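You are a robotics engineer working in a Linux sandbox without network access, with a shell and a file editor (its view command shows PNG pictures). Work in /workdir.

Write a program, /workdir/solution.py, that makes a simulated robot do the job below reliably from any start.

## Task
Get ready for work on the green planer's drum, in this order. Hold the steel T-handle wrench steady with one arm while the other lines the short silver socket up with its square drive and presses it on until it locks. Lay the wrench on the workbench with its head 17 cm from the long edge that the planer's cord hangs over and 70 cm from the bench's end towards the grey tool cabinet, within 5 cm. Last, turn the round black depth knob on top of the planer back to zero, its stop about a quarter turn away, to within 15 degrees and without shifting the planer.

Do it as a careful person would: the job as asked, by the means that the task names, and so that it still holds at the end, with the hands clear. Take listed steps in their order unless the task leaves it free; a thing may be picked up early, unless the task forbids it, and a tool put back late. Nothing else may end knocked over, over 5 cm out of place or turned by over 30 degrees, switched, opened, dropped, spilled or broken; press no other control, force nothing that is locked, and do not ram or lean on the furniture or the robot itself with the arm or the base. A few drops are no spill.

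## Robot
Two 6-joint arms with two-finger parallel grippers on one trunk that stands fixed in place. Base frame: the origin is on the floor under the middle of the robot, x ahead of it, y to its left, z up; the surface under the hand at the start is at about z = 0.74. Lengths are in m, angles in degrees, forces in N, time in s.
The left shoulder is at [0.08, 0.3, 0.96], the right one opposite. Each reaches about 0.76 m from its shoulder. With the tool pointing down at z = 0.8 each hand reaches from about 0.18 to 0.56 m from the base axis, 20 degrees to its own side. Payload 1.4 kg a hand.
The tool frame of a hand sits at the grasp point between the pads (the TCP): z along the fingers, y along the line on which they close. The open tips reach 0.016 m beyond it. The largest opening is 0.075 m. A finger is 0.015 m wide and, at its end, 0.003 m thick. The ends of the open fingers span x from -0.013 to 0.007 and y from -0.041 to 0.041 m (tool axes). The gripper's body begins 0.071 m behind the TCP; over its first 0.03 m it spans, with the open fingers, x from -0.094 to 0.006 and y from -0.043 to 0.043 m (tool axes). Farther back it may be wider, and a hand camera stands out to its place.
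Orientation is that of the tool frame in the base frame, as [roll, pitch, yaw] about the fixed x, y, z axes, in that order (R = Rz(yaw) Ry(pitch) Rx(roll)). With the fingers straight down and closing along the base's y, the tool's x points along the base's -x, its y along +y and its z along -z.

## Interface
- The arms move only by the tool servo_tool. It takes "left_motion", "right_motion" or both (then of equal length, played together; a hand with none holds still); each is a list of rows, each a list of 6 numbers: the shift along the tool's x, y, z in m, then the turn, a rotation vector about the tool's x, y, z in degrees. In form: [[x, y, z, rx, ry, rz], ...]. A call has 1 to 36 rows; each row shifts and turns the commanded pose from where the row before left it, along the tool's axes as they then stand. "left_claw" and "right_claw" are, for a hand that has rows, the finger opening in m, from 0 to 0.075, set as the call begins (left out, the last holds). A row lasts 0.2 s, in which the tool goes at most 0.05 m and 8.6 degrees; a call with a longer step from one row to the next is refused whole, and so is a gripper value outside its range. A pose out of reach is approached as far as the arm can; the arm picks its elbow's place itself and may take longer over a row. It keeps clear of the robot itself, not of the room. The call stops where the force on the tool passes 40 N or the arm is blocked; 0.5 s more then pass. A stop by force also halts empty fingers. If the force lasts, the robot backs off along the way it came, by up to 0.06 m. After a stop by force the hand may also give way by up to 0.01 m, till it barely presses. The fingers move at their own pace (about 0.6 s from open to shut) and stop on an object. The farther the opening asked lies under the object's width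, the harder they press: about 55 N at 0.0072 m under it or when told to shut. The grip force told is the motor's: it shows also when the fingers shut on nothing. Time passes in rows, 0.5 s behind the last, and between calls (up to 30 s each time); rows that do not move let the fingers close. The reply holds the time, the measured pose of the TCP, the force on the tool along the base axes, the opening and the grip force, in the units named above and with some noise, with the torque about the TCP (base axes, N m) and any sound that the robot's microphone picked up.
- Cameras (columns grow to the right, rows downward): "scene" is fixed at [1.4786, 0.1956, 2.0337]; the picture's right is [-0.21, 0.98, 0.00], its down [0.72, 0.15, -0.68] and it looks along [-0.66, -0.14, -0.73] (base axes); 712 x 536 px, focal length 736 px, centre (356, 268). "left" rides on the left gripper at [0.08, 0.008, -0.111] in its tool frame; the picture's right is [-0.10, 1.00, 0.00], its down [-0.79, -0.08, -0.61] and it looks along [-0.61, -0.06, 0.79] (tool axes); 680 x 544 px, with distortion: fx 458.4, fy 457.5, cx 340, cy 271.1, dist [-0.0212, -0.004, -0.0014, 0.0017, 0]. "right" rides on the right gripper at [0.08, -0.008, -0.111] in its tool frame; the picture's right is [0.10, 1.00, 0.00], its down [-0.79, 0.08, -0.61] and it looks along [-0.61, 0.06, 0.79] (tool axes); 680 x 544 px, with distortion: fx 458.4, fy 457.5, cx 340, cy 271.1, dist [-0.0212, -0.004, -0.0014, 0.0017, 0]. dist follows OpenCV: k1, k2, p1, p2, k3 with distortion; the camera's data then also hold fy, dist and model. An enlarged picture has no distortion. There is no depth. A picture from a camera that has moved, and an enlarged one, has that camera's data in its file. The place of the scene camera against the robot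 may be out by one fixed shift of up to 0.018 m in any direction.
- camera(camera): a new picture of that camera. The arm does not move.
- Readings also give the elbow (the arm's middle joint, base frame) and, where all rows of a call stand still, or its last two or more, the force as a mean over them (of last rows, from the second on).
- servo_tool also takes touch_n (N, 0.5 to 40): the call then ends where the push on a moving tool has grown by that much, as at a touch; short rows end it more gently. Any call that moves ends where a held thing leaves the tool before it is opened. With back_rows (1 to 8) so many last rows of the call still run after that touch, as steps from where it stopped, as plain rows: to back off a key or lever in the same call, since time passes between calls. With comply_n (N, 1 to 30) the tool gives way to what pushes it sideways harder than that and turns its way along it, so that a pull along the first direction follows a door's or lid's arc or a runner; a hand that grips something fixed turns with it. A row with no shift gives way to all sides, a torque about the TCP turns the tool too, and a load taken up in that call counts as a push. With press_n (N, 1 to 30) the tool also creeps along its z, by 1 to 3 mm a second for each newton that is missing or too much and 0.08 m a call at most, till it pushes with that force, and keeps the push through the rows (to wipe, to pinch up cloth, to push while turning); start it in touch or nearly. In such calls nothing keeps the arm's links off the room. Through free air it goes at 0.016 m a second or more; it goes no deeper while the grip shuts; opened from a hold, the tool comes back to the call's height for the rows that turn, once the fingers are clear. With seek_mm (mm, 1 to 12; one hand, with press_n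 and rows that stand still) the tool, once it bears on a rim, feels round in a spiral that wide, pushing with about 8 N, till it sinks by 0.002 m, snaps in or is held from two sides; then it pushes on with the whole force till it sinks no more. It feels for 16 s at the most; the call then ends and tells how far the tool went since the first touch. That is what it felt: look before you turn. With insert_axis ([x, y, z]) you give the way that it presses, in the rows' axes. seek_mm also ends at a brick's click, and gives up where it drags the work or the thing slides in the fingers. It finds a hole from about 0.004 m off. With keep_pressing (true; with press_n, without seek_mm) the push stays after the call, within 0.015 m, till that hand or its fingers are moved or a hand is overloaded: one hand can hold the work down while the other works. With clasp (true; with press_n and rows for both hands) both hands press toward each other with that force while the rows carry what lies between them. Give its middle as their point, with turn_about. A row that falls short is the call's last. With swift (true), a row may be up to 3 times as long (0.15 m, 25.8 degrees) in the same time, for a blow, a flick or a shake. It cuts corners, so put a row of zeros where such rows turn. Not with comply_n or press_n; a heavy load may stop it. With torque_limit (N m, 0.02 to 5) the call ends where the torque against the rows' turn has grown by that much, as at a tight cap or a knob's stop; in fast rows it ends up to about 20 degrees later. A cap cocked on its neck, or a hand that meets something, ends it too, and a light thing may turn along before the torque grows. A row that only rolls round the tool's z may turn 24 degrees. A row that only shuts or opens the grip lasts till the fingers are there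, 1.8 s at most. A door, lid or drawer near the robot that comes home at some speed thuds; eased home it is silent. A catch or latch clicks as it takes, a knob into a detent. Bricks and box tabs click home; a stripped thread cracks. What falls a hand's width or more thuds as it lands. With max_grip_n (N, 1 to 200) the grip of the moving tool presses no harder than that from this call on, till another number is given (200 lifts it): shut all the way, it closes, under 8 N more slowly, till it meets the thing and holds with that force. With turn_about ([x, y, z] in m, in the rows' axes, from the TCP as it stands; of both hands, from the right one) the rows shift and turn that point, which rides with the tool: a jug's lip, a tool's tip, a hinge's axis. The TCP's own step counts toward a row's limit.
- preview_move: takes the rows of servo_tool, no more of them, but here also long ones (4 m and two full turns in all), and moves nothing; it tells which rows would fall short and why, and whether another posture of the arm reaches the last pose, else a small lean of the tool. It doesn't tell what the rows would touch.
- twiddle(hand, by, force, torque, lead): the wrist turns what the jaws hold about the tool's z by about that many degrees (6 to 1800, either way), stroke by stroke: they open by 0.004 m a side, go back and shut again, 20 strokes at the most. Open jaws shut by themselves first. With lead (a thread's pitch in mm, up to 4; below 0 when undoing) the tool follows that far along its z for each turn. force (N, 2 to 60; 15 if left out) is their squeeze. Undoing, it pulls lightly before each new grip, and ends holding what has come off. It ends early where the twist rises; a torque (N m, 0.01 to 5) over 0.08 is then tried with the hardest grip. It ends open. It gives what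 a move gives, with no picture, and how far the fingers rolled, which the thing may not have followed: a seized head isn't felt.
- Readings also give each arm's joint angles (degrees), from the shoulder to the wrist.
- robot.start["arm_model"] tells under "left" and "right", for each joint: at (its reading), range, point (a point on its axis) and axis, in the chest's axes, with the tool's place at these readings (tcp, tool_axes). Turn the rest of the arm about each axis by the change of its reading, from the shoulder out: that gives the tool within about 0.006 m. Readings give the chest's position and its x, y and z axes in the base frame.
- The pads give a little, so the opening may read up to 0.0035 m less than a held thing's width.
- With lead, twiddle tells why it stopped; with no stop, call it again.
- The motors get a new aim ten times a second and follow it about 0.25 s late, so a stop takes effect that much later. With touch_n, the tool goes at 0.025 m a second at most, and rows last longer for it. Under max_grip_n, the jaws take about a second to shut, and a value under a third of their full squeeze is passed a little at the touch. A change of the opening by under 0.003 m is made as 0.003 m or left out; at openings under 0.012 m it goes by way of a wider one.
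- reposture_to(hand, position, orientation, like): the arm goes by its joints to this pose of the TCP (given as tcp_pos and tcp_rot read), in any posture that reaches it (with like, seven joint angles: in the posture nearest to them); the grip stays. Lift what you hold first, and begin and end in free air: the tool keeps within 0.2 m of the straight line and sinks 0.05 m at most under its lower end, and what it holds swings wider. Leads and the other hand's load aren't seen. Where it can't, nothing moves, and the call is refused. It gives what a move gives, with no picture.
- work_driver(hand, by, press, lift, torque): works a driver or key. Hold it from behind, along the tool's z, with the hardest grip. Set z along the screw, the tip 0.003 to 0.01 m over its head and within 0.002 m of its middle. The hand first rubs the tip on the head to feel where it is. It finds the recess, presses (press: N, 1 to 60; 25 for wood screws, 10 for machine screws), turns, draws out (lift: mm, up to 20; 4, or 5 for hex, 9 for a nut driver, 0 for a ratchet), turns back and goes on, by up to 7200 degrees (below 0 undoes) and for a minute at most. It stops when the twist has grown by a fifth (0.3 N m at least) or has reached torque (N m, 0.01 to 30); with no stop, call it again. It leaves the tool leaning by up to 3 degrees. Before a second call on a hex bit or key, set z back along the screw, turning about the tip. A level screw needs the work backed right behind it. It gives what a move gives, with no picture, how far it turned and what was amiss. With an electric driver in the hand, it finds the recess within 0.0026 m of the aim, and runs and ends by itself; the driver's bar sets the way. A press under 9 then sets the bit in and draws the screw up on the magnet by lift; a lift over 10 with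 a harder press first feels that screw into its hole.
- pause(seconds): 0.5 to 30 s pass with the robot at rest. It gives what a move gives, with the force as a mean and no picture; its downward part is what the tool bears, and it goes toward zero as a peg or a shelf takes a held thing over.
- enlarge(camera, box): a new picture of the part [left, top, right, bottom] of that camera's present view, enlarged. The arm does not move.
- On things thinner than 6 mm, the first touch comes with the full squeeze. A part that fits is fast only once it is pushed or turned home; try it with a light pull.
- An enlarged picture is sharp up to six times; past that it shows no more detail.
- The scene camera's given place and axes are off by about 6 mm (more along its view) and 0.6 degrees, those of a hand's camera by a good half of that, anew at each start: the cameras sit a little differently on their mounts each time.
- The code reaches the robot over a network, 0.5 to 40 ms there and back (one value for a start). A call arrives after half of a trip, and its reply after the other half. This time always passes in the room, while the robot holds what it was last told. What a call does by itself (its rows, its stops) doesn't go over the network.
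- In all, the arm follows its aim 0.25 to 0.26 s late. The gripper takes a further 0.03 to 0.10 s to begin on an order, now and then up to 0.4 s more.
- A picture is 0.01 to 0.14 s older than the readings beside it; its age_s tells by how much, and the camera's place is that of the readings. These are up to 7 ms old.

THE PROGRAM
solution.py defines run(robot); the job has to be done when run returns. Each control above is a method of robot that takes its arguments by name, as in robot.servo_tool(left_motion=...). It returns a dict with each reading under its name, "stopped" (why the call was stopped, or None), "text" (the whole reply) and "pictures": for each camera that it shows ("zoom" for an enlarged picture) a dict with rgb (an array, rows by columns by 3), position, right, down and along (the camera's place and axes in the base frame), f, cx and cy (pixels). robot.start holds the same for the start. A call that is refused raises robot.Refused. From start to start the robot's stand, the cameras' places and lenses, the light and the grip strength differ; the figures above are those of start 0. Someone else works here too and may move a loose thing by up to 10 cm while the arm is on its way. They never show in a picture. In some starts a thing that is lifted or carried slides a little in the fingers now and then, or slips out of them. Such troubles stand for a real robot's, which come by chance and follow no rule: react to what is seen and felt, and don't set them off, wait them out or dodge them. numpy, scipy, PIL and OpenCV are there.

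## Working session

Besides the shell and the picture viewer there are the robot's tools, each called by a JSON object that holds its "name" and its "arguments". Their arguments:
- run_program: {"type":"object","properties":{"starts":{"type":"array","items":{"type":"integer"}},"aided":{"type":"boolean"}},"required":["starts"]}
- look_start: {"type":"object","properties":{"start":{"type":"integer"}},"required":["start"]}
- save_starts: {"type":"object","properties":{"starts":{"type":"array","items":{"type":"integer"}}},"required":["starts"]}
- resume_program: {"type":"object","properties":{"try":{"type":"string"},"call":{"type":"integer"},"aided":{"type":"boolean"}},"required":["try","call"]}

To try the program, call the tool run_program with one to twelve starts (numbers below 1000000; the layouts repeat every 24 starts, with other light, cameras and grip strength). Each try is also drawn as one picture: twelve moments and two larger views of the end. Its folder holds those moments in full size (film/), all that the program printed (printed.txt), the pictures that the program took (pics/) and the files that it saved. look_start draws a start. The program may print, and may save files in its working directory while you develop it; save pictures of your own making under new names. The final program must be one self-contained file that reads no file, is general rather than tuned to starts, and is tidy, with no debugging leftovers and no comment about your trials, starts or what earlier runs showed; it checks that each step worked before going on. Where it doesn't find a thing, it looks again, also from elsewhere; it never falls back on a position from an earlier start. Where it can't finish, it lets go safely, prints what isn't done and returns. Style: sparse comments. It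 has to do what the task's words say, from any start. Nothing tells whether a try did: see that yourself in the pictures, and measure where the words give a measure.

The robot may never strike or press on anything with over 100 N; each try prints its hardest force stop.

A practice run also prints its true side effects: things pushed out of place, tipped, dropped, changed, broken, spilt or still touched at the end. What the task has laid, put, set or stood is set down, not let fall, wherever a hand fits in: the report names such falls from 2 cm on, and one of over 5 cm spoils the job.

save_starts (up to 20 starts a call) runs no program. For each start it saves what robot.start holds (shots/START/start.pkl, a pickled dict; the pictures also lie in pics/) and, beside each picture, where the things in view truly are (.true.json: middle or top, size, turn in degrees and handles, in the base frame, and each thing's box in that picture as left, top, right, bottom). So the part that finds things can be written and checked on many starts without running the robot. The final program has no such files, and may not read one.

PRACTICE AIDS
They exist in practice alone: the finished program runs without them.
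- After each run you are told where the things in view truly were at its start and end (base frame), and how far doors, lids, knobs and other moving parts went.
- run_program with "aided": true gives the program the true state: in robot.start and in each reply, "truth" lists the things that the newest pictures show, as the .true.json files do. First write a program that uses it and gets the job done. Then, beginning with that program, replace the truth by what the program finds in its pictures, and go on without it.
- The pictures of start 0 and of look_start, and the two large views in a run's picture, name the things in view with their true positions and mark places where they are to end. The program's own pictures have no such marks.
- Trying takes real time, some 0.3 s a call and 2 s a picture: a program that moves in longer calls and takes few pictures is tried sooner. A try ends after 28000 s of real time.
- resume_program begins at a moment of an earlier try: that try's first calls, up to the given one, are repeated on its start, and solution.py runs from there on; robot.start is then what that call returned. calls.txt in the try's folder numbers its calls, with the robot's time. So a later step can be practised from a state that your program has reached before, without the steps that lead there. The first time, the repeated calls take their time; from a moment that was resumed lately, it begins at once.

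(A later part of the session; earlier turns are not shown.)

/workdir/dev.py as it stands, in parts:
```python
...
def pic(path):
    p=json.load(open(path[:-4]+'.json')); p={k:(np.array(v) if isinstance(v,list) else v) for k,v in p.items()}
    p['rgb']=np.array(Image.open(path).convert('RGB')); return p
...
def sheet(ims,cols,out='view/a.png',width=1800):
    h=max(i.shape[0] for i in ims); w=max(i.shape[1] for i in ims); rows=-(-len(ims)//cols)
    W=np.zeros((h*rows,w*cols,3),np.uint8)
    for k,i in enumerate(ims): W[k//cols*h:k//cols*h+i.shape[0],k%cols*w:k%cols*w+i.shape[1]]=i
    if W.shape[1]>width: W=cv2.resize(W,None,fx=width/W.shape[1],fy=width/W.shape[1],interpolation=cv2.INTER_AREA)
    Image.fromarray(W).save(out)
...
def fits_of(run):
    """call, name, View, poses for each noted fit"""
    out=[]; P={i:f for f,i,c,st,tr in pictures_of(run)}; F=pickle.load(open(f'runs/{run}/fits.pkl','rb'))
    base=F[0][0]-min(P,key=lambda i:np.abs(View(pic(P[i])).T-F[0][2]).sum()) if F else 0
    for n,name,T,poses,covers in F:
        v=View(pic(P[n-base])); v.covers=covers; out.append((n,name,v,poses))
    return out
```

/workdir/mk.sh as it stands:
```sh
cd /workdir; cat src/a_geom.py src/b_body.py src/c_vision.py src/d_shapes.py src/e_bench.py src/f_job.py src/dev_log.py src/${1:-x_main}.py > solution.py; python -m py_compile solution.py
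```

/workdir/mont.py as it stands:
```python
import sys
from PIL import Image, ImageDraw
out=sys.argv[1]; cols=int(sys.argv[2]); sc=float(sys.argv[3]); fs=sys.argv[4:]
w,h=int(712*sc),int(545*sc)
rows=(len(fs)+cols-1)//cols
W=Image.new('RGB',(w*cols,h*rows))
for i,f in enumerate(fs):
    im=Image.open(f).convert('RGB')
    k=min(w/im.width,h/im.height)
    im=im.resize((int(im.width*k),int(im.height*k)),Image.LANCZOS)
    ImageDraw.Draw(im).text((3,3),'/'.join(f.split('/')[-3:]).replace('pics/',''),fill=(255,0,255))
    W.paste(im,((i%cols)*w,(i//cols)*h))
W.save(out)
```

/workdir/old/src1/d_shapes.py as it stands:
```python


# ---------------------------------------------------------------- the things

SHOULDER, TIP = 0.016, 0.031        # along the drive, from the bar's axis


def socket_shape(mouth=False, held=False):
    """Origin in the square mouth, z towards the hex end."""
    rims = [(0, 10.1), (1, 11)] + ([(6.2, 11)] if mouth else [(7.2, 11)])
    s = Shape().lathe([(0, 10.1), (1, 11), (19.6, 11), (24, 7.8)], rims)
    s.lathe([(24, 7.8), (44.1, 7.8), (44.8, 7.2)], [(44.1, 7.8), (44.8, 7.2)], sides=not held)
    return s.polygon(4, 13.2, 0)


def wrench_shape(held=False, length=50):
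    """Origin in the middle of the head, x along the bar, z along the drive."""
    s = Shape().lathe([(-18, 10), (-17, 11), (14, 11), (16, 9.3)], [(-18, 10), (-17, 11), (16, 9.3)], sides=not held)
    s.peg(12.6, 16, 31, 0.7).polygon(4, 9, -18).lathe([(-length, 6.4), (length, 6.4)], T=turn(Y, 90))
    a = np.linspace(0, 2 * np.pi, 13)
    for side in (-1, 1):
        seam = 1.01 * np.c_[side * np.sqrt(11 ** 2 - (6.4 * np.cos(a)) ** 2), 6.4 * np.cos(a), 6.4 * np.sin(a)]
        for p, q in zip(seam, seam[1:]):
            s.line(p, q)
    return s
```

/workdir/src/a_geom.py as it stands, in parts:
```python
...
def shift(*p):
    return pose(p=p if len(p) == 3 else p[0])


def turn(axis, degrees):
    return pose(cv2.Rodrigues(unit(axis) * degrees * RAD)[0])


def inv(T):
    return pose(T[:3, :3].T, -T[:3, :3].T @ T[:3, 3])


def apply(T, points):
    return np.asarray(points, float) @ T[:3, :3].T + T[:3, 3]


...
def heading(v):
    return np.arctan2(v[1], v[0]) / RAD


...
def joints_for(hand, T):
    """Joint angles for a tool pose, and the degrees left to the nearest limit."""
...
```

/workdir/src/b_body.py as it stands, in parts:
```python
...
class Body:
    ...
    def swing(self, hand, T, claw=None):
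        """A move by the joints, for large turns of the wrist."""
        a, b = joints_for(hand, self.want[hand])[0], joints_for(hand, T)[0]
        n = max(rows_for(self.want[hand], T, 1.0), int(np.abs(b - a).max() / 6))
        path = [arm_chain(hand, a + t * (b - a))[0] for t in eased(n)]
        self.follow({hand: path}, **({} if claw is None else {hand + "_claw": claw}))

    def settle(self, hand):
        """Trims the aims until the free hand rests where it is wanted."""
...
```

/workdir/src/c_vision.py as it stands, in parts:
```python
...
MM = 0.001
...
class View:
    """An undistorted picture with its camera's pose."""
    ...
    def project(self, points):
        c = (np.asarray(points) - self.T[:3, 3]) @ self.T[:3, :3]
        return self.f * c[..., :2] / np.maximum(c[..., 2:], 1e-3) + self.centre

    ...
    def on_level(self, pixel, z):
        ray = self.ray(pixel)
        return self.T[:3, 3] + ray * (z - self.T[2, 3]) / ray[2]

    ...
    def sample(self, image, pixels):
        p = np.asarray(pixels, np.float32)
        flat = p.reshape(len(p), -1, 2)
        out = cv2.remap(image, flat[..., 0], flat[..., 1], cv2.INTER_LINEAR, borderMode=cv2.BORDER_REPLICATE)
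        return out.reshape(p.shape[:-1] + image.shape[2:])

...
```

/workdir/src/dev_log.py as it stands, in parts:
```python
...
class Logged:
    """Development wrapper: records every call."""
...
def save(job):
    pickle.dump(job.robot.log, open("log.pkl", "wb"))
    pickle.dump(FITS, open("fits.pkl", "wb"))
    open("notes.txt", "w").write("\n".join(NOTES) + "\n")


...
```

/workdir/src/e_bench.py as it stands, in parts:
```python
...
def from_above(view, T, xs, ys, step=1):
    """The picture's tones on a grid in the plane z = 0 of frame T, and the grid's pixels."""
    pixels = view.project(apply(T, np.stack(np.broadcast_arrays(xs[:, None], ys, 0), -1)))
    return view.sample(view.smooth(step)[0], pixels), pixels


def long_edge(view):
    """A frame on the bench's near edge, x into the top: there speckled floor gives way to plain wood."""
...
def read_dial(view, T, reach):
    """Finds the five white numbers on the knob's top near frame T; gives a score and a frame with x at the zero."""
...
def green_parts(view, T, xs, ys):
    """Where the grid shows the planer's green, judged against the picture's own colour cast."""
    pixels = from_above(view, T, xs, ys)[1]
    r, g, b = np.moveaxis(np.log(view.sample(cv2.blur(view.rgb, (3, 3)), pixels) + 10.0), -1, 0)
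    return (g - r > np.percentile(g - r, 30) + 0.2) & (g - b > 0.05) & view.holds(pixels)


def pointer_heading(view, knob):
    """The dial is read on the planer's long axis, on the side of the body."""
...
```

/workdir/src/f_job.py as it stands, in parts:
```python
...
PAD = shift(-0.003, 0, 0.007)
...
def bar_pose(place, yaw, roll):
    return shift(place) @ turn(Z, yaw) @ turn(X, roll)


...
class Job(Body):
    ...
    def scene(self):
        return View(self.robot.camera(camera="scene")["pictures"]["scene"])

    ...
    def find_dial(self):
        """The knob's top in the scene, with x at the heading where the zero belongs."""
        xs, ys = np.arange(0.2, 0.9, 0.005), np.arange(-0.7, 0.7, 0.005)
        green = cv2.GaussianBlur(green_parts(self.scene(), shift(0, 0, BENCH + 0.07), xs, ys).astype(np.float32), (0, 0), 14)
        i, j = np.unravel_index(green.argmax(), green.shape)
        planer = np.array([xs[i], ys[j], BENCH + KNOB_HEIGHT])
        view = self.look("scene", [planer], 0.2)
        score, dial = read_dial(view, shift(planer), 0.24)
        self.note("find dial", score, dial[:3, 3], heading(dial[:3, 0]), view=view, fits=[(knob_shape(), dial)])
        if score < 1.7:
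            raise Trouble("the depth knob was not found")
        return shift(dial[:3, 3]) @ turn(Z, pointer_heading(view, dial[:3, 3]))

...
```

View /workdir/view/a.png

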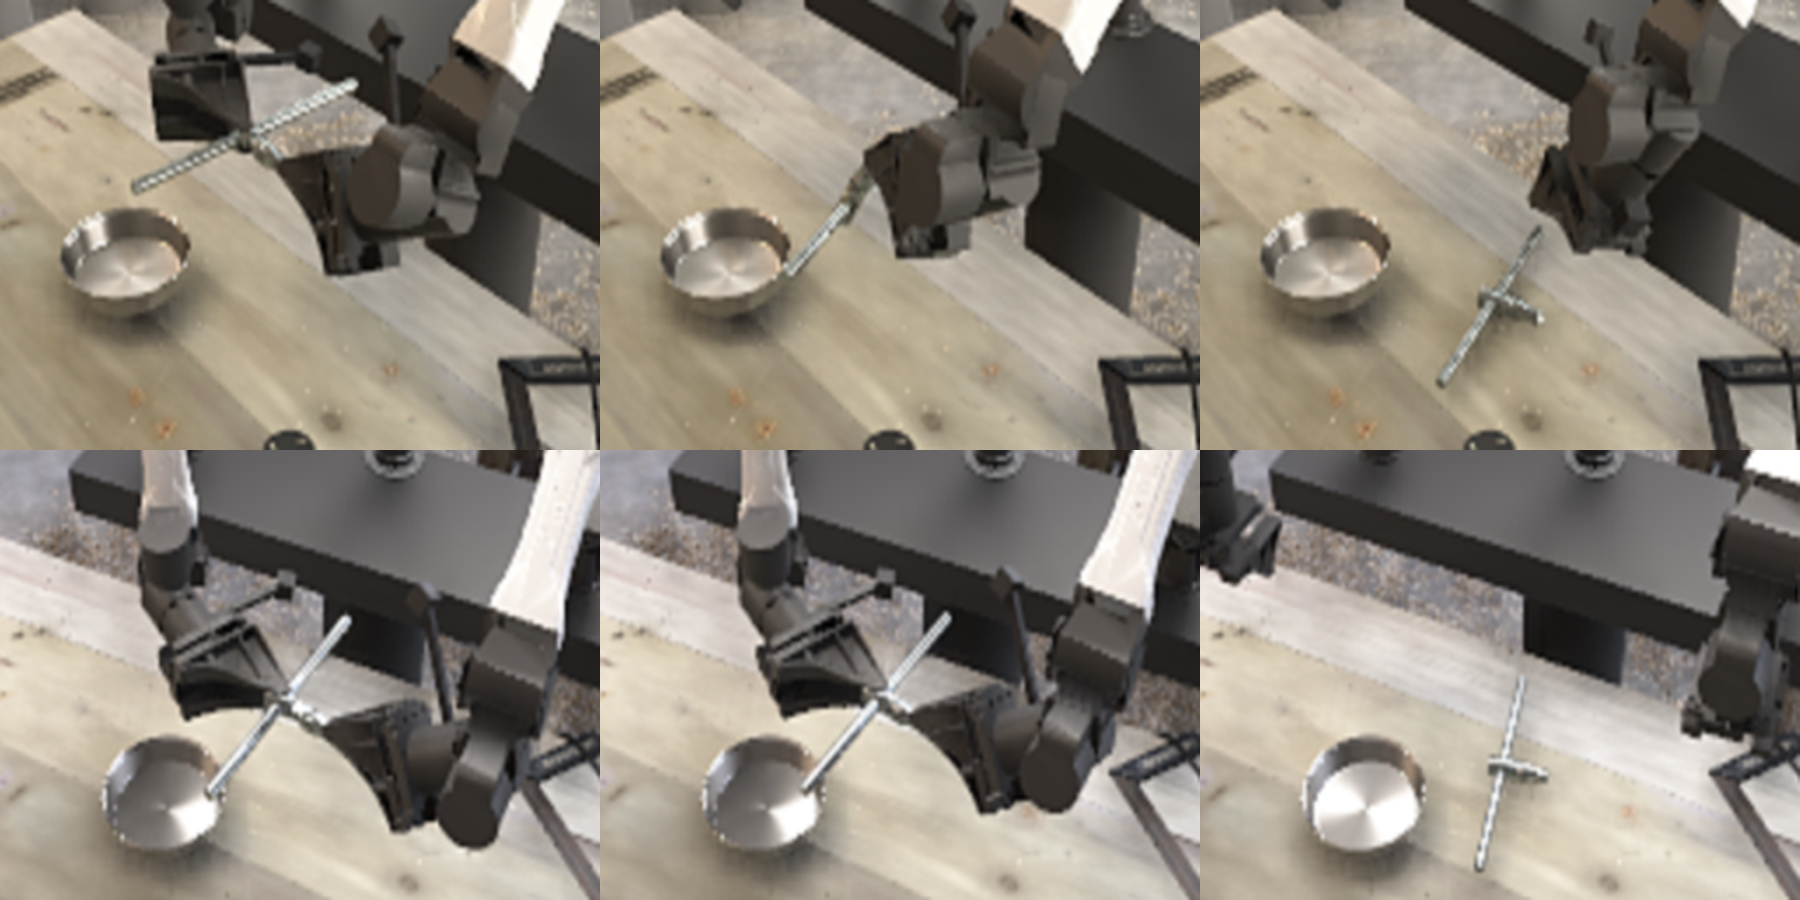

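```bash
cd /workdir; export OMP_NUM_THREADS=1; cat > /tmp/t.py <<'EOF'
exec(open('/workdir/dev.py').read()); exec(open('/workdir/src/f_job.py').read())
def carry_grip(slant): return PAD@turn(Y,slant)@turn(X,180)@turn(Z,-90)@shift(0,0,-0.027)
for s in (50,60,70,80,90):
    H=carry_grip(s)
    print('slant',s,'air',[round(joints_for('left',bar_pose((0.47,0.04,0.96),y,90)@inv(H))[1]) for y in (160,172,180)],end=' ')
    for place in [(0.42,-0.02,.751),(0.37,0.03,.751)]:
        T=bar_pose(place,177,85)@inv(H)
        print([round(joints_for('left',bar_pose(place,y,85)@inv(H))[1]) for y in range(150,200,7)],end=' ')
    print(T[:3,2],apply(T,[(-.094,.043,-.071),(.006,.02,.016),(-.01,-.02,.016)])[:,2].round(4).tolist())
EOF
python /tmp/t.py; cat > s6.py <<'EOF'
exec(open('dev.py').read())
items=[]
for r in sorted(glob.glob('runs/023_*')):
    r=r[5:]
    for n,name,v,poses in fits_of(r):
        if name=='find dial': items.append((r,v,poses[0][:3,3]))
for r in sorted(glob.glob('runs/017_*')):
    v=View(pic(sorted(glob.glob(r+'/pics/*zoom*.png'))[-1])); p=v.on_level(v.centre,.836)
    items.append((r[5:],v,read_dial(v,shift(p),.2)[1][:3,3]))
pickle.dump([(r,dict(f=v.f,cx=v.centre[0]+.5,cy=v.centre[1]+.5,position=v.T[:3,3],along=v.T[:3,2],right=v.T[:3,0],rgb=v.rgb),k) for r,v,k in items],open('/tmp/knobs.pkl','wb'))
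ims=[]
for r,v,k in items:
    grid=np.arange(-.12,.12,MM); gy=np.arange(-.08,.32,MM)
    px=from_above(v,shift(k),grid,gy)[1]; im=v.sample(v.rgb,px).copy(); g=green_parts(v,shift(k),grid,gy)
    im[g^cv2.erode(g.astype(np.uint8),np.ones((3,3))).astype(bool)]=(255,255,0)
    cv2.putText(im,'%s %.0f'%(r[9:],pointer_heading(v,k)),(4,18),0,.6,(255,0,255),2); ims.append(im)
sheet(ims,5,width=1800)
EOF
python s6.py
```

```text
slant 50 air [-1, 20, 12] [35, 29, 20, 11, 2, -7, -16, -25] [42, 34, 25, 17, 7, -2, -12, -21] [-0.03 -0.57 -0.82] [0.7651, 0.7511, 0.742]
slant 60 air [-2, 16, 11] [33, 26, 18, 10, 1, -7, -16, -25] [37, 30, 22, 14, 5, -3, -12, -22] [-0.02 -0.42 -0.91] [0.7856, 0.749, 0.7422]
slant 70 air [-4, 10, 9] [30, 23, 15, 7, -1, -9, -17, -25] [33, 26, 18, 10, 2, -6, -14, -23] [-0.01 -0.26 -0.97] [0.8051, 0.747, 0.7428]
slant 80 air [-9, 3, 6] [26, 19, 12, 4, -3, -11, -19, -27] [29, 22, 14, 7, -1, -9, -17, -25] [-0.   -0.09 -1.  ] [0.8231, 0.7452, 0.7438]
slant 90 air [-19, -6, -3] [23, 15, 8, 1, -7, -14, -22, -29] [24, 17, 10, 3, -5, -13, -20, -28] [ 0.    0.09 -1.  ] [0.839, 0.7436, 0.745]<string>:101: RuntimeWarning: Mean of empty slice.
numpy/_core/_methods.py:136: RuntimeWarning: invalid value encountered in divide
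  ret = um.true_divide(
```

View /workdir/view/a.png

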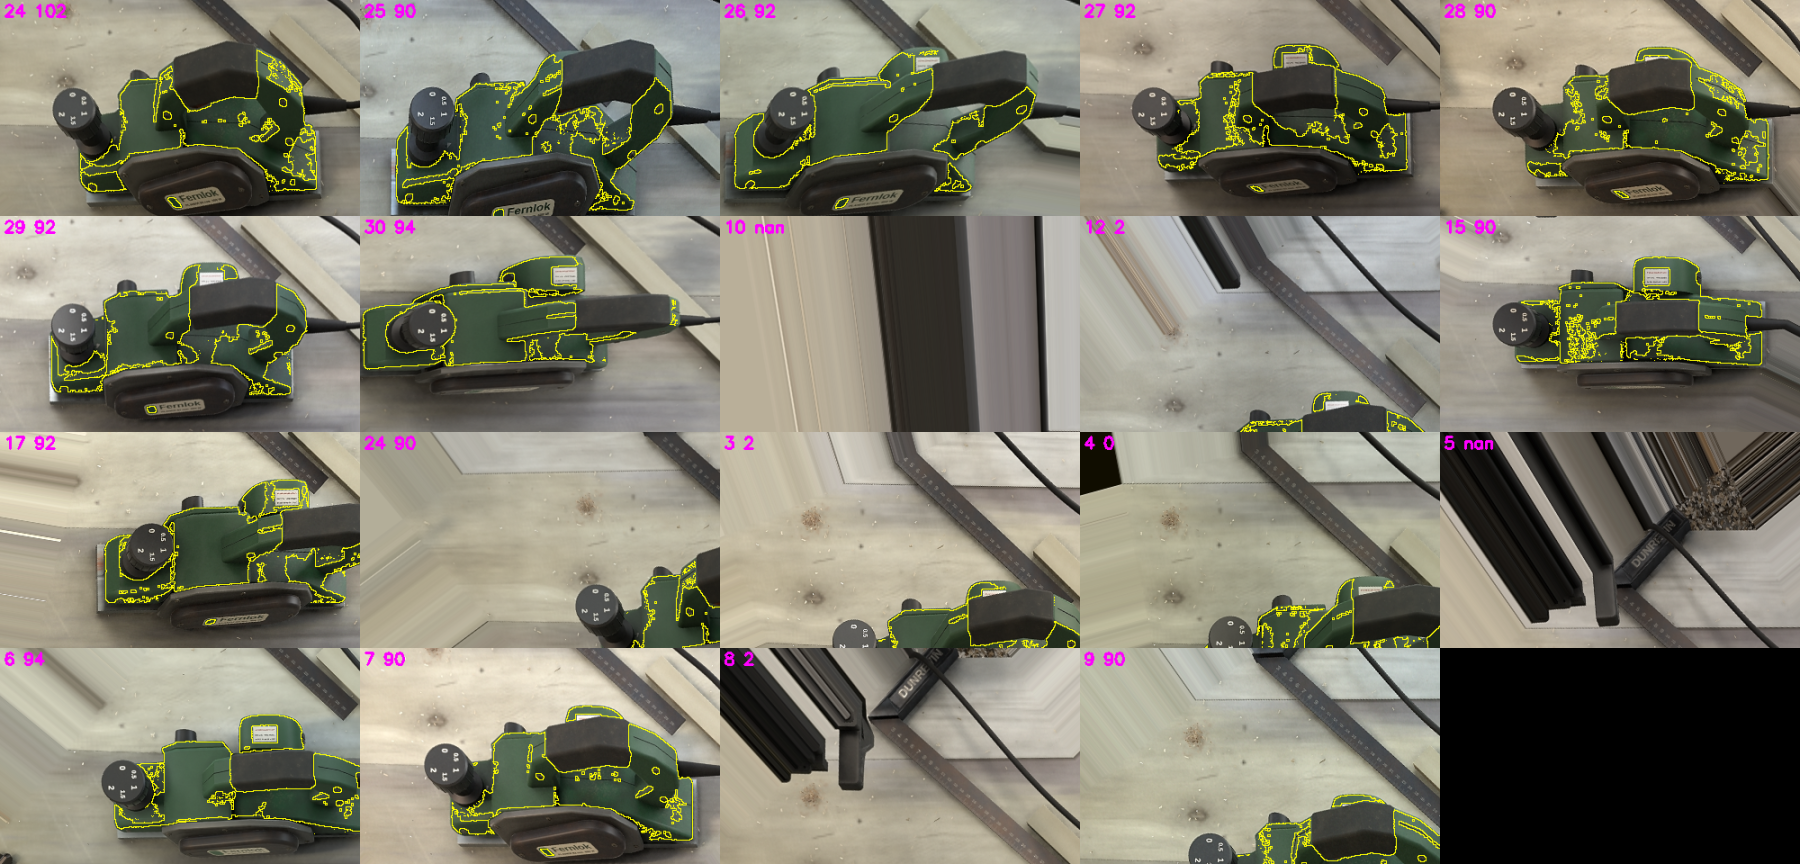

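```bash
cd /workdir; export OMP_NUM_THREADS=1; cat > /tmp/t.py <<'EOF'
exec(open('/workdir/dev.py').read())
for r in sorted(glob.glob('runs/017_*')):
    f=sorted(glob.glob(r+'/pics/*zoom*.png'))[-1]
    v=View(pic(f)); p=v.on_level(v.centre,.836); s,K=read_dial(v,shift(p),.2)
    print(f,p,round(s,2),K[:3,3],heading(K[:3,0]).round(),v.project(K[:3,3]))
EOF
python /tmp/t.py
```

```text
runs/017_start10/pics/002_zoom.png [0.34 0.01 0.84] 0.27 [0.26 0.17 0.84] -52.0 [  54.94 -221.45]
runs/017_start12/pics/002_zoom.png [0.34 0.02 0.84] 0.25 [0.42 0.21 0.84] -114.0 [242.59 -17.3 ]
runs/017_start15/pics/002_zoom.png [0.42 0.12 0.84] 2.4 [0.58 0.27 0.84] 180.0 [255.39  92.17]
runs/017_start17/pics/002_zoom.png [0.47 0.02 0.84] 0.39 [0.56 0.19 0.84] -90.0 [ 22.14 290.99]
runs/017_start24/pics/002_zoom.png [ 0.39 -0.02  0.84] 0.23 [0.58 0.04 0.84] 90.0 [14.53 31.62]
runs/017_start3/pics/002_zoom.png [ 0.37 -0.05  0.84] 0.18 [0.52 0.15 0.84] -62.0 [103.19  39.42]
runs/017_start4/pics/002_zoom.png [0.38 0.   0.84] 0.18 [0.54 0.19 0.84] -62.0 [35.02 79.12]
runs/017_start5/pics/002_zoom.png [0.35 0.03 0.84] 0.31 [0.32 0.23 0.84] 64.0 [358.6  -81.72]
runs/017_start6/pics/002_zoom.png [ 0.45 -0.01  0.84] 0.36 [0.59 0.16 0.84] 170.0 [206.55  14.32]
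runs/017_start7/pics/002_zoom.png [0.41 0.05 0.84] 0.63 [0.61 0.25 0.84] 180.0 [198.35 114.53]
runs/017_start8/pics/002_zoom.png [0.37 0.05 0.84] 0.56 [0.39 0.22 0.84] 158.0 [332.12 -12.96]
runs/017_start9/pics/002_zoom.png [0.39 0.02 0.84] 0.18 [0.51 0.2  0.84] 178.0 [214.74  17.26]
```

```bash
cd /workdir; export OMP_NUM_THREADS=1; cat > s7.py <<'EOF'
exec(open('dev.py').read())
for n in range(72):
    v=View(pic(f'shots/{n}/pics/000_scene.png')); T={t['name']:t for t in (lambda j: j if isinstance(j,list) else j['things'])(json.load(open(f'shots/{n}/pics/000_scene.true.json')))}
    d=np.array(T['steel parts dish']['centre']); x0,y0=d[0]-.3,d[1]-.57
    px=v.project(np.array([[x0+x,y0,.74] for x in (0.015,.05,.1,.2,.3)]))
    m=np.minimum(px,v.size-px).min(1)
    if m[:3].max()<25: print(n,m.round(),v.T[:3,3],v.f)
EOF
python s7.py; cat > src/x_exp4.py <<'EOF'


def run(robot):
    job = self = Job(Logged(robot))
    try:
        self.edge = long_edge(self.views["scene"])[1]
        self.swing("right", shift(0.40, -0.05, 0.95) @ turn(Z, 35) @ turn(Y, 180))
        self.scene()
        for y in (-0.45, -0.55, -0.65):
            self.swing("right", shift(apply(self.edge, [0.07, y, 0.09])) @ turn(Z, -70) @ turn(Y, 180))
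            self.settle("right")
            self.robot.enlarge(camera="right", box=[0, 0, 680, 544])
    except Trouble as e:
        print("TROUBLE", e)
    finally:
        save(job)
EOF
sh mk.sh x_exp4; cat > /tmp/t.py <<'EOF'
exec(open('/workdir/dev.py').read())
for x in (0.26,0.32):
  for y in (-.45,-.55,-.65):
    print(x,y,[round(joints_for('right',shift(x,y,.83)@turn(Z,a)@turn(Y,180))[1]) for a in (-50,-70,-90)])
EOF
python /tmp/t.py
```

```text
17 [-12. -14. -16. -22. -28.] [ 1.06 -0.08  1.88] 691.8
26 [ 14.  10.   5.  -6. -19.] [ 1.27 -0.14  1.67] 661.0
32 [ 18.  15.  10.   0. -11.] [ 1.28 -0.18  1.65] 642.7
35 [16. 16. 17. 18. 19.] [ 1.59 -0.45  1.69] 736.3
36 [ -5.  -8. -12. -22. -32.] [ 1.14 -0.08  1.82] 696.7
39 [22. 21. 21. 20. 19.] [ 1.15 -0.21  1.78] 598.8
44 [ 16.  13.   7.  -6. -20.] [ 1.32 -0.18  1.59] 654.7
50 [21. 20. 18. 15. 11.] [ 1.19 -0.21  1.74] 609.1
58 [ 14.  11.   5.  -6. -19.] [ 1.13 -0.04  1.83] 677.4
0.26 -0.45 [47, 47, 47]
0.26 -0.55 [41, 41, 42]
0.26 -0.65 [29, 29, 30]
0.32 -0.45 [43, 44, 45]
0.32 -0.55 [36, 36, 38]
0.32 -0.65 [22, 23, 24]
```

{"name": "run_program", "arguments": {"starts": [16,17,36,40,44,58], "aided": true}}

```text
start 16: the program ran to its end; ended at 0 s after 0 calls; force stops 0; side effects: none; picture: runs/024_start16/film.png
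truly, at the start (base frame, m): sliding t-handle middle [0.493, -0.107, 0.781], turned -45.0 degrees; workbench middle top [0.5, 0.08, 0.74], turned -90.0 degrees; planer depth knob middle [0.583, 0.272, 0.814], turned to 90.0 degrees (shut 0.0, open 240.0); ten millimetre socket middle [0.42, -0.25, 0.762], turned -90.0 degrees; try square middle [0.331, 0.434, 0.744], turned 48.0 degrees; planer front shoe middle [0.583, 0.278, 0.744], slid to 0.0007 (shut 0.0, open 0.002); t-handle bar middle [0.493, -0.104, 0.788], slid to -0.0 (shut 0.115, open -0.111); electric planer middle [0.575, 0.408, 0.813], turned -89.0 degrees; steel parts dish middle [0.5, -0.1, 0.761], turned -90.0 degrees; wax tin lid middle [0.5, -0.6, 0.767], turned -90.0 degrees; wax tin middle [0.5, -0.6, 0.755], turned -90.0 degrees; clamp bolt middle [0.648, 0.099, 0.745], turned -64.0 degrees
truly, at the end (base frame, m): sliding t-handle middle [0.493, -0.107, 0.781], turned -45.0 degrees; workbench middle top [0.5, 0.08, 0.74], turned -90.0 degrees; planer depth knob middle [0.583, 0.272, 0.814], turned to 90.0 degrees (shut 0.0, open 240.0); ten millimetre socket middle [0.42, -0.25, 0.762], turned -90.0 degrees; try square middle [0.331, 0.434, 0.744], turned 48.0 degrees; planer front shoe middle [0.583, 0.278, 0.744], slid to 0.0007 (shut 0.0, open 0.002); t-handle bar middle [0.493, -0.104, 0.788], slid to -0.0 (shut 0.115, open -0.111); electric planer middle [0.575, 0.408, 0.813], turned -89.0 degrees; steel parts dish middle [0.5, -0.1, 0.761], turned -90.0 degrees; wax tin lid middle [0.5, -0.6, 0.767], turned -90.0 degrees; wax tin middle [0.5, -0.6, 0.755], turned -90.0 degrees; clamp bolt middle [0.648, 0.099, 0.745], turned -64.0 degrees
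truly, parts that move: planer depth knob turns from 0 (shut) to 240 (open) degrees: 90 at the start, 90 to 90 on the way, 90 at the end; planer front shoe slides from 0 (shut) to 2 (open) mm: 0.7 at the start, 0.7 to 0.7 on the way, 0.7 at the end; t-handle bar slides from 115 (shut) to -111 (open) mm: -0 at the start, -0 to -0 on the way, -0 at the end
TROUBLE a pose is out of reach

start 17: the program ran to its end; ended at 0 s after 0 calls; force stops 0; side effects: none; picture: runs/024_start17/film.png
truly, at the start (base frame, m): sliding t-handle middle [0.493, -0.107, 0.781], turned -45.0 degrees; workbench middle top [0.5, 0.08, 0.74], turned -90.0 degrees; planer depth knob middle [0.583, 0.272, 0.814], turned to 90.0 degrees (shut 0.0, open 240.0); ten millimetre socket middle [0.42, -0.25, 0.762], turned -90.0 degrees; try square middle [0.331, 0.434, 0.744], turned 48.0 degrees; planer front shoe middle [0.583, 0.278, 0.744], slid to 0.0007 (shut 0.0, open 0.002); electric planer middle [0.575, 0.408, 0.813], turned -89.0 degrees; t-handle bar middle [0.493, -0.104, 0.788], slid to -0.0 (shut 0.115, open -0.111); steel parts dish middle [0.5, -0.1, 0.761], turned -90.0 degrees; wax tin lid middle [0.5, -0.6, 0.767], turned -90.0 degrees; wax tin middle [0.5, -0.6, 0.755], turned -90.0 degrees; clamp bolt middle [0.648, 0.099, 0.745], turned -64.0 degrees
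truly, at the end (base frame, m): sliding t-handle middle [0.493, -0.107, 0.781], turned -45.0 degrees; workbench middle top [0.5, 0.08, 0.74], turned -90.0 degrees; planer depth knob middle [0.583, 0.272, 0.814], turned to 90.0 degrees (shut 0.0, open 240.0); ten millimetre socket middle [0.42, -0.25, 0.762], turned -90.0 degrees; try square middle [0.331, 0.434, 0.744], turned 48.0 degrees; planer front shoe middle [0.583, 0.278, 0.744], slid to 0.0007 (shut 0.0, open 0.002); electric planer middle [0.575, 0.408, 0.813], turned -89.0 degrees; t-handle bar middle [0.493, -0.104, 0.788], slid to -0.0 (shut 0.115, open -0.111); steel parts dish middle [0.5, -0.1, 0.761], turned -90.0 degrees; wax tin lid middle [0.5, -0.6, 0.767], turned -90.0 degrees; wax tin middle [0.5, -0.6, 0.755], turned -90.0 degrees; clamp bolt middle [0.648, 0.099, 0.745], turned -64.0 degrees
truly, parts that move: planer depth knob turns from 0 (shut) to 240 (open) degrees: 90 at the start, 90 to 90 on the way, 90 at the end; planer front shoe slides from 0 (shut) to 2 (open) mm: 0.7 at the start, 0.7 to 0.7 on the way, 0.7 at the end; t-handle bar slides from 115 (shut) to -111 (open) mm: -0 at the start, -0 to -0 on the way, -0 at the end
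TROUBLE a pose is out of reach

start 36: the program ran to its end; ended at 0 s after 0 calls; force stops 0; side effects: none; picture: runs/024_start36/film.png
truly, at the start (base frame, m): sliding t-handle middle [0.493, -0.107, 0.781], turned -45.0 degrees; workbench middle top [0.5, 0.08, 0.74], turned -90.0 degrees; planer depth knob middle [0.583, 0.272, 0.814], turned to 90.0 degrees (shut 0.0, open 240.0); ten millimetre socket middle [0.42, -0.25, 0.762], turned -90.0 degrees; try square middle [0.331, 0.434, 0.744], turned 48.0 degrees; planer front shoe middle [0.583, 0.278, 0.744], slid to 0.0007 (shut 0.0, open 0.002); t-handle bar middle [0.493, -0.104, 0.788], slid to -0.0 (shut 0.115, open -0.111); electric planer middle [0.575, 0.408, 0.813], turned -89.0 degrees; steel parts dish middle [0.5, -0.1, 0.761], turned -90.0 degrees; wax tin lid middle [0.5, -0.6, 0.767], turned -90.0 degrees; wax tin middle [0.5, -0.6, 0.755], turned -90.0 degrees; clamp bolt middle [0.648, 0.099, 0.745], turned -64.0 degrees
truly, at the end (base frame, m): sliding t-handle middle [0.493, -0.107, 0.781], turned -45.0 degrees; workbench middle top [0.5, 0.08, 0.74], turned -90.0 degrees; planer depth knob middle [0.583, 0.272, 0.814], turned to 90.0 degrees (shut 0.0, open 240.0); ten millimetre socket middle [0.42, -0.25, 0.762], turned -90.0 degrees; try square middle [0.331, 0.434, 0.744], turned 48.0 degrees; planer front shoe middle [0.583, 0.278, 0.744], slid to 0.0007 (shut 0.0, open 0.002); t-handle bar middle [0.493, -0.104, 0.788], slid to -0.0 (shut 0.115, open -0.111); electric planer middle [0.575, 0.408, 0.813], turned -89.0 degrees; steel parts dish middle [0.5, -0.1, 0.761], turned -90.0 degrees; wax tin lid middle [0.5, -0.6, 0.767], turned -90.0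 degrees; wax tin middle [0.5, -0.6, 0.755], turned -90.0 degrees; clamp bolt middle [0.648, 0.099, 0.745], turned -64.0 degrees
truly, parts that move: planer depth knob turns from 0 (shut) to 240 (open) degrees: 90 at the start, 90 to 90 on the way, 90 at the end; planer front shoe slides from 0 (shut) to 2 (open) mm: 0.7 at the start, 0.7 to 0.7 on the way, 0.7 at the end; t-handle bar slides from 115 (shut) to -111 (open) mm: -0 at the start, -0 to -0 on the way, -0 at the end
TROUBLE a pose is out of reach

start 40: the program ran to its end; ended at 0 s after 0 calls; force stops 0; side effects: none; picture: runs/024_start40/film.png
truly, at the start (base frame, m): sliding t-handle middle [0.493, -0.107, 0.781], turned -45.0 degrees; workbench middle top [0.5, 0.08, 0.74], turned -90.0 degrees; planer depth knob middle [0.583, 0.272, 0.814], turned to 90.0 degrees (shut 0.0, open 240.0); ten millimetre socket middle [0.42, -0.25, 0.762], turned -90.0 degrees; try square middle [0.331, 0.434, 0.744], turned 48.0 degrees; t-handle bar middle [0.493, -0.104, 0.788], slid to -0.0 (shut 0.115, open -0.111); planer front shoe middle [0.583, 0.278, 0.744], slid to 0.0007 (shut 0.0, open 0.002); electric planer middle [0.575, 0.408, 0.813], turned -89.0 degrees; steel parts dish middle [0.5, -0.1, 0.761], turned -90.0 degrees; wax tin lid middle [0.5, -0.6, 0.767], turned -90.0 degrees; wax tin middle [0.5, -0.6, 0.755], turned -90.0 degrees; clamp bolt middle [0.648, 0.099, 0.745], turned -64.0 degrees
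truly, at the end (base frame, m): sliding t-handle middle [0.493, -0.107, 0.781], turned -45.0 degrees; workbench middle top [0.5, 0.08, 0.74], turned -90.0 degrees; planer depth knob middle [0.583, 0.272, 0.814], turned to 90.0 degrees (shut 0.0, open 240.0); ten millimetre socket middle [0.42, -0.25, 0.762], turned -90.0 degrees; try square middle [0.331, 0.434, 0.744], turned 48.0 degrees; t-handle bar middle [0.493, -0.104, 0.788], slid to -0.0 (shut 0.115, open -0.111); planer front shoe middle [0.583, 0.278, 0.744], slid to 0.0007 (shut 0.0, open 0.002); electric planer middle [0.575, 0.408, 0.813], turned -89.0 degrees; steel parts dish middle [0.5, -0.1, 0.761], turned -90.0 degrees; wax tin lid middle [0.5, -0.6, 0.767], turned -90.0 degrees; wax tin middle [0.5, -0.6, 0.755], turned -90.0 degrees; clamp bolt middle [0.648, 0.099, 0.745], turned -64.0 degrees
truly, parts that move: planer depth knob turns from 0 (shut) to 240 (open) degrees: 90 at the start, 90 to 90 on the way, 90 at the end; t-handle bar slides from 115 (shut) to -111 (open) mm: -0 at the start, -0 to -0 on the way, -0 at the end; planer front shoe slides from 0 (shut) to 2 (open) mm: 0.7 at the start, 0.7 to 0.7 on the way, 0.7 at the end
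TROUBLE a pose is out of reach

start 44: the program ran to its end; ended at 0 s after 0 calls; force stops 0; side effects: none; picture: runs/024_start44/film.png
truly, at the start (base frame, m): sliding t-handle middle [0.493, -0.107, 0.781], turned -45.0 degrees; workbench middle top [0.5, 0.08, 0.74], turned -90.0 degrees; planer depth knob middle [0.583, 0.272, 0.814], turned to 90.0 degrees (shut 0.0, open 240.0); ten millimetre socket middle [0.42, -0.25, 0.762], turned -90.0 degrees; try square middle [0.331, 0.434, 0.744], turned 48.0 degrees; planer front shoe middle [0.583, 0.278, 0.744], slid to 0.0007 (shut 0.0, open 0.002); t-handle bar middle [0.493, -0.104, 0.788], slid to -0.0 (shut 0.115, open -0.111); electric planer middle [0.575, 0.408, 0.813], turned -89.0 degrees; steel parts dish middle [0.5, -0.1, 0.761], turned -90.0 degrees; wax tin lid middle [0.5, -0.6, 0.767], turned -90.0 degrees; wax tin middle [0.5, -0.6, 0.755], turned -90.0 degrees; clamp bolt middle [0.648, 0.099, 0.745], turned -64.0 degrees
truly, at the end (base frame, m): sliding t-handle middle [0.493, -0.107, 0.781], turned -45.0 degrees; workbench middle top [0.5, 0.08, 0.74], turned -90.0 degrees; planer depth knob middle [0.583, 0.272, 0.814], turned to 90.0 degrees (shut 0.0, open 240.0); ten millimetre socket middle [0.42, -0.25, 0.762], turned -90.0 degrees; try square middle [0.331, 0.434, 0.744], turned 48.0 degrees; planer front shoe middle [0.583, 0.278, 0.744], slid to 0.0007 (shut 0.0, open 0.002); t-handle bar middle [0.493, -0.104, 0.788], slid to -0.0 (shut 0.115, open -0.111); electric planer middle [0.575, 0.408, 0.813], turned -89.0 degrees; steel parts dish middle [0.5, -0.1, 0.761], turned -90.0 degrees; wax tin lid middle [0.5, -0.6, 0.767], turned -90.0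 degrees; wax tin middle [0.5, -0.6, 0.755], turned -90.0 degrees; clamp bolt middle [0.648, 0.099, 0.745], turned -64.0 degrees
truly, parts that move: planer depth knob turns from 0 (shut) to 240 (open) degrees: 90 at the start, 90 to 90 on the way, 90 at the end; planer front shoe slides from 0 (shut) to 2 (open) mm: 0.7 at the start, 0.7 to 0.7 on the way, 0.7 at the end; t-handle bar slides from 115 (shut) to -111 (open) mm: -0 at the start, -0 to -0 on the way, -0 at the end
TROUBLE a pose is out of reach

start 58: the program ran to its end; ended at 0 s after 0 calls; force stops 0; side effects: none; picture: runs/024_start58/film.png
truly, at the start (base frame, m): sliding t-handle middle [0.493, -0.107, 0.781], turned -45.0 degrees; workbench middle top [0.5, 0.08, 0.74], turned -90.0 degrees; planer depth knob middle [0.583, 0.272, 0.814], turned to 90.0 degrees (shut 0.0, open 240.0); ten millimetre socket middle [0.42, -0.25, 0.762], turned -90.0 degrees; try square middle [0.331, 0.434, 0.744], turned 48.0 degrees; planer front shoe middle [0.583, 0.278, 0.744], slid to 0.0007 (shut 0.0, open 0.002); t-handle bar middle [0.493, -0.104, 0.788], slid to -0.0 (shut 0.115, open -0.111); electric planer middle [0.575, 0.408, 0.813], turned -89.0 degrees; steel parts dish middle [0.5, -0.1, 0.761], turned -90.0 degrees; wax tin lid middle [0.5, -0.6, 0.767], turned -90.0 degrees; wax tin middle [0.5, -0.6, 0.755], turned -90.0 degrees; clamp bolt middle [0.648, 0.099, 0.745], turned -64.0 degrees
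truly, at the end (base frame, m): sliding t-handle middle [0.493, -0.107, 0.781], turned -45.0 degrees; workbench middle top [0.5, 0.08, 0.74], turned -90.0 degrees; planer depth knob middle [0.583, 0.272, 0.814], turned to 90.0 degrees (shut 0.0, open 240.0); ten millimetre socket middle [0.42, -0.25, 0.762], turned -90.0 degrees; try square middle [0.331, 0.434, 0.744], turned 48.0 degrees; planer front shoe middle [0.583, 0.278, 0.744], slid to 0.0007 (shut 0.0, open 0.002); t-handle bar middle [0.493, -0.104, 0.788], slid to -0.0 (shut 0.115, open -0.111); electric planer middle [0.575, 0.408, 0.813], turned -89.0 degrees; steel parts dish middle [0.5, -0.1, 0.761], turned -90.0 degrees; wax tin lid middle [0.5, -0.6, 0.767], turned -90.0 degrees; wax tin middle [0.5, -0.6, 0.755], turned -90.0 degrees; clamp bolt middle [0.648, 0.099, 0.745], turned -64.0 degrees
truly, parts that move: planer depth knob turns from 0 (shut) to 240 (open) degrees: 90 at the start, 90 to 90 on the way, 90 at the end; planer front shoe slides from 0 (shut) to 2 (open) mm: 0.7 at the start, 0.7 to 0.7 on the way, 0.7 at the end; t-handle bar slides from 115 (shut) to -111 (open) mm: -0 at the start, -0 to -0 on the way, -0 at the end
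TROUBLE a pose is out of reach
```

```bash
cd /workdir; python mont.py view/a.png 6 0.45 $(for s in 16 17 36 40 44 58; do ls runs/024_start$s/pics/*_scene.png | tail -1; done) $(for k in 1 2 3; do for s in 16 17 36 40 44 58; do ls runs/024_start$s/pics/*_zoom.png | sed -n ${k}p; done; done)
```

```text
ls: cannot access 'runs/024_start16/pics/*_zoom.png': No such file or directory
ls: cannot access 'runs/024_start17/pics/*_zoom.png': No such file or directory
ls: cannot access 'runs/024_start36/pics/*_zoom.png': No such file or directory
ls: cannot access 'runs/024_start40/pics/*_zoom.png': No such file or directory
ls: cannot access 'runs/024_start44/pics/*_zoom.png': No such file or directory
ls: cannot access 'runs/024_start58/pics/*_zoom.png': No such file or directory
ls: cannot access 'runs/024_start16/pics/*_zoom.png': No such file or directory
ls: cannot access 'runs/024_start17/pics/*_zoom.png': No such file or directory
ls: cannot access 'runs/024_start36/pics/*_zoom.png': No such file or directory
ls: cannot access 'runs/024_start40/pics/*_zoom.png': No such file or directory
ls: cannot access 'runs/024_start44/pics/*_zoom.png': No such file or directory
ls: cannot access 'runs/024_start58/pics/*_zoom.png': No such file or directory
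ls: cannot access 'runs/024_start16/pics/*_zoom.png': No such file or directory
ls: cannot access 'runs/024_start17/pics/*_zoom.png': No such file or directory
ls: cannot access 'runs/024_start36/pics/*_zoom.png': No such file or directory
ls: cannot access 'runs/024_start40/pics/*_zoom.png': No such file or directory
ls: cannot access 'runs/024_start44/pics/*_zoom.png': No such file or directory
ls: cannot access 'runs/024_start58/pics/*_zoom.png': No such file or directory
```

View /workdir/view/a.png

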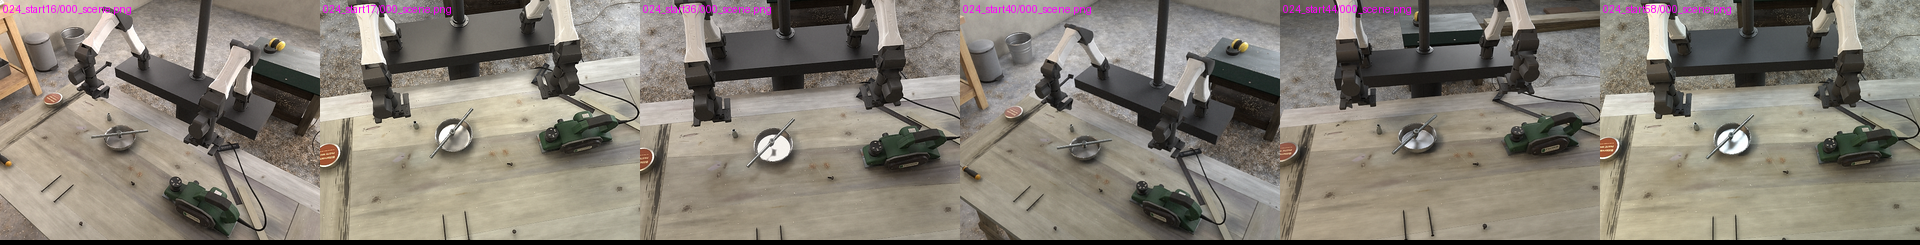

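```bash
cd /workdir; sed -i 's/shift(0.40, -0.05, 0.95) @ turn(Z, 35) @ turn(Y, 180)/shift(0.36, -0.04, 0.92) @ turn(Z, 40) @ turn(Y, 160)/' src/x_exp4.py; sh mk.sh x_exp4; cat > /tmp/t.py <<'EOF'
exec(open('/workdir/dev.py').read())
print(joints_for('right',shift(0.36, -0.04, 0.92) @ turn(Z, 40) @ turn(Y, 160)))
for z in (.88,.9,.92,.94): print([round(joints_for('right',shift(x,-.3,z)@turn(Y,180-s))[1]) for x in (.34,.37,.4) for s in (0,15)])
EOF
python /tmp/t.py
```

```text
(array([40.95, 19.59, 95.04, 45.38,  0.33,  0.89]), np.float64(42.62416744722233))
[34, 50, 31, 49, 29, 48]
[29, 45, 27, 45, 24, 44]
[25, 41, 23, 40, 20, 39]
[20, 36, 19, 36, 16, 35]
```

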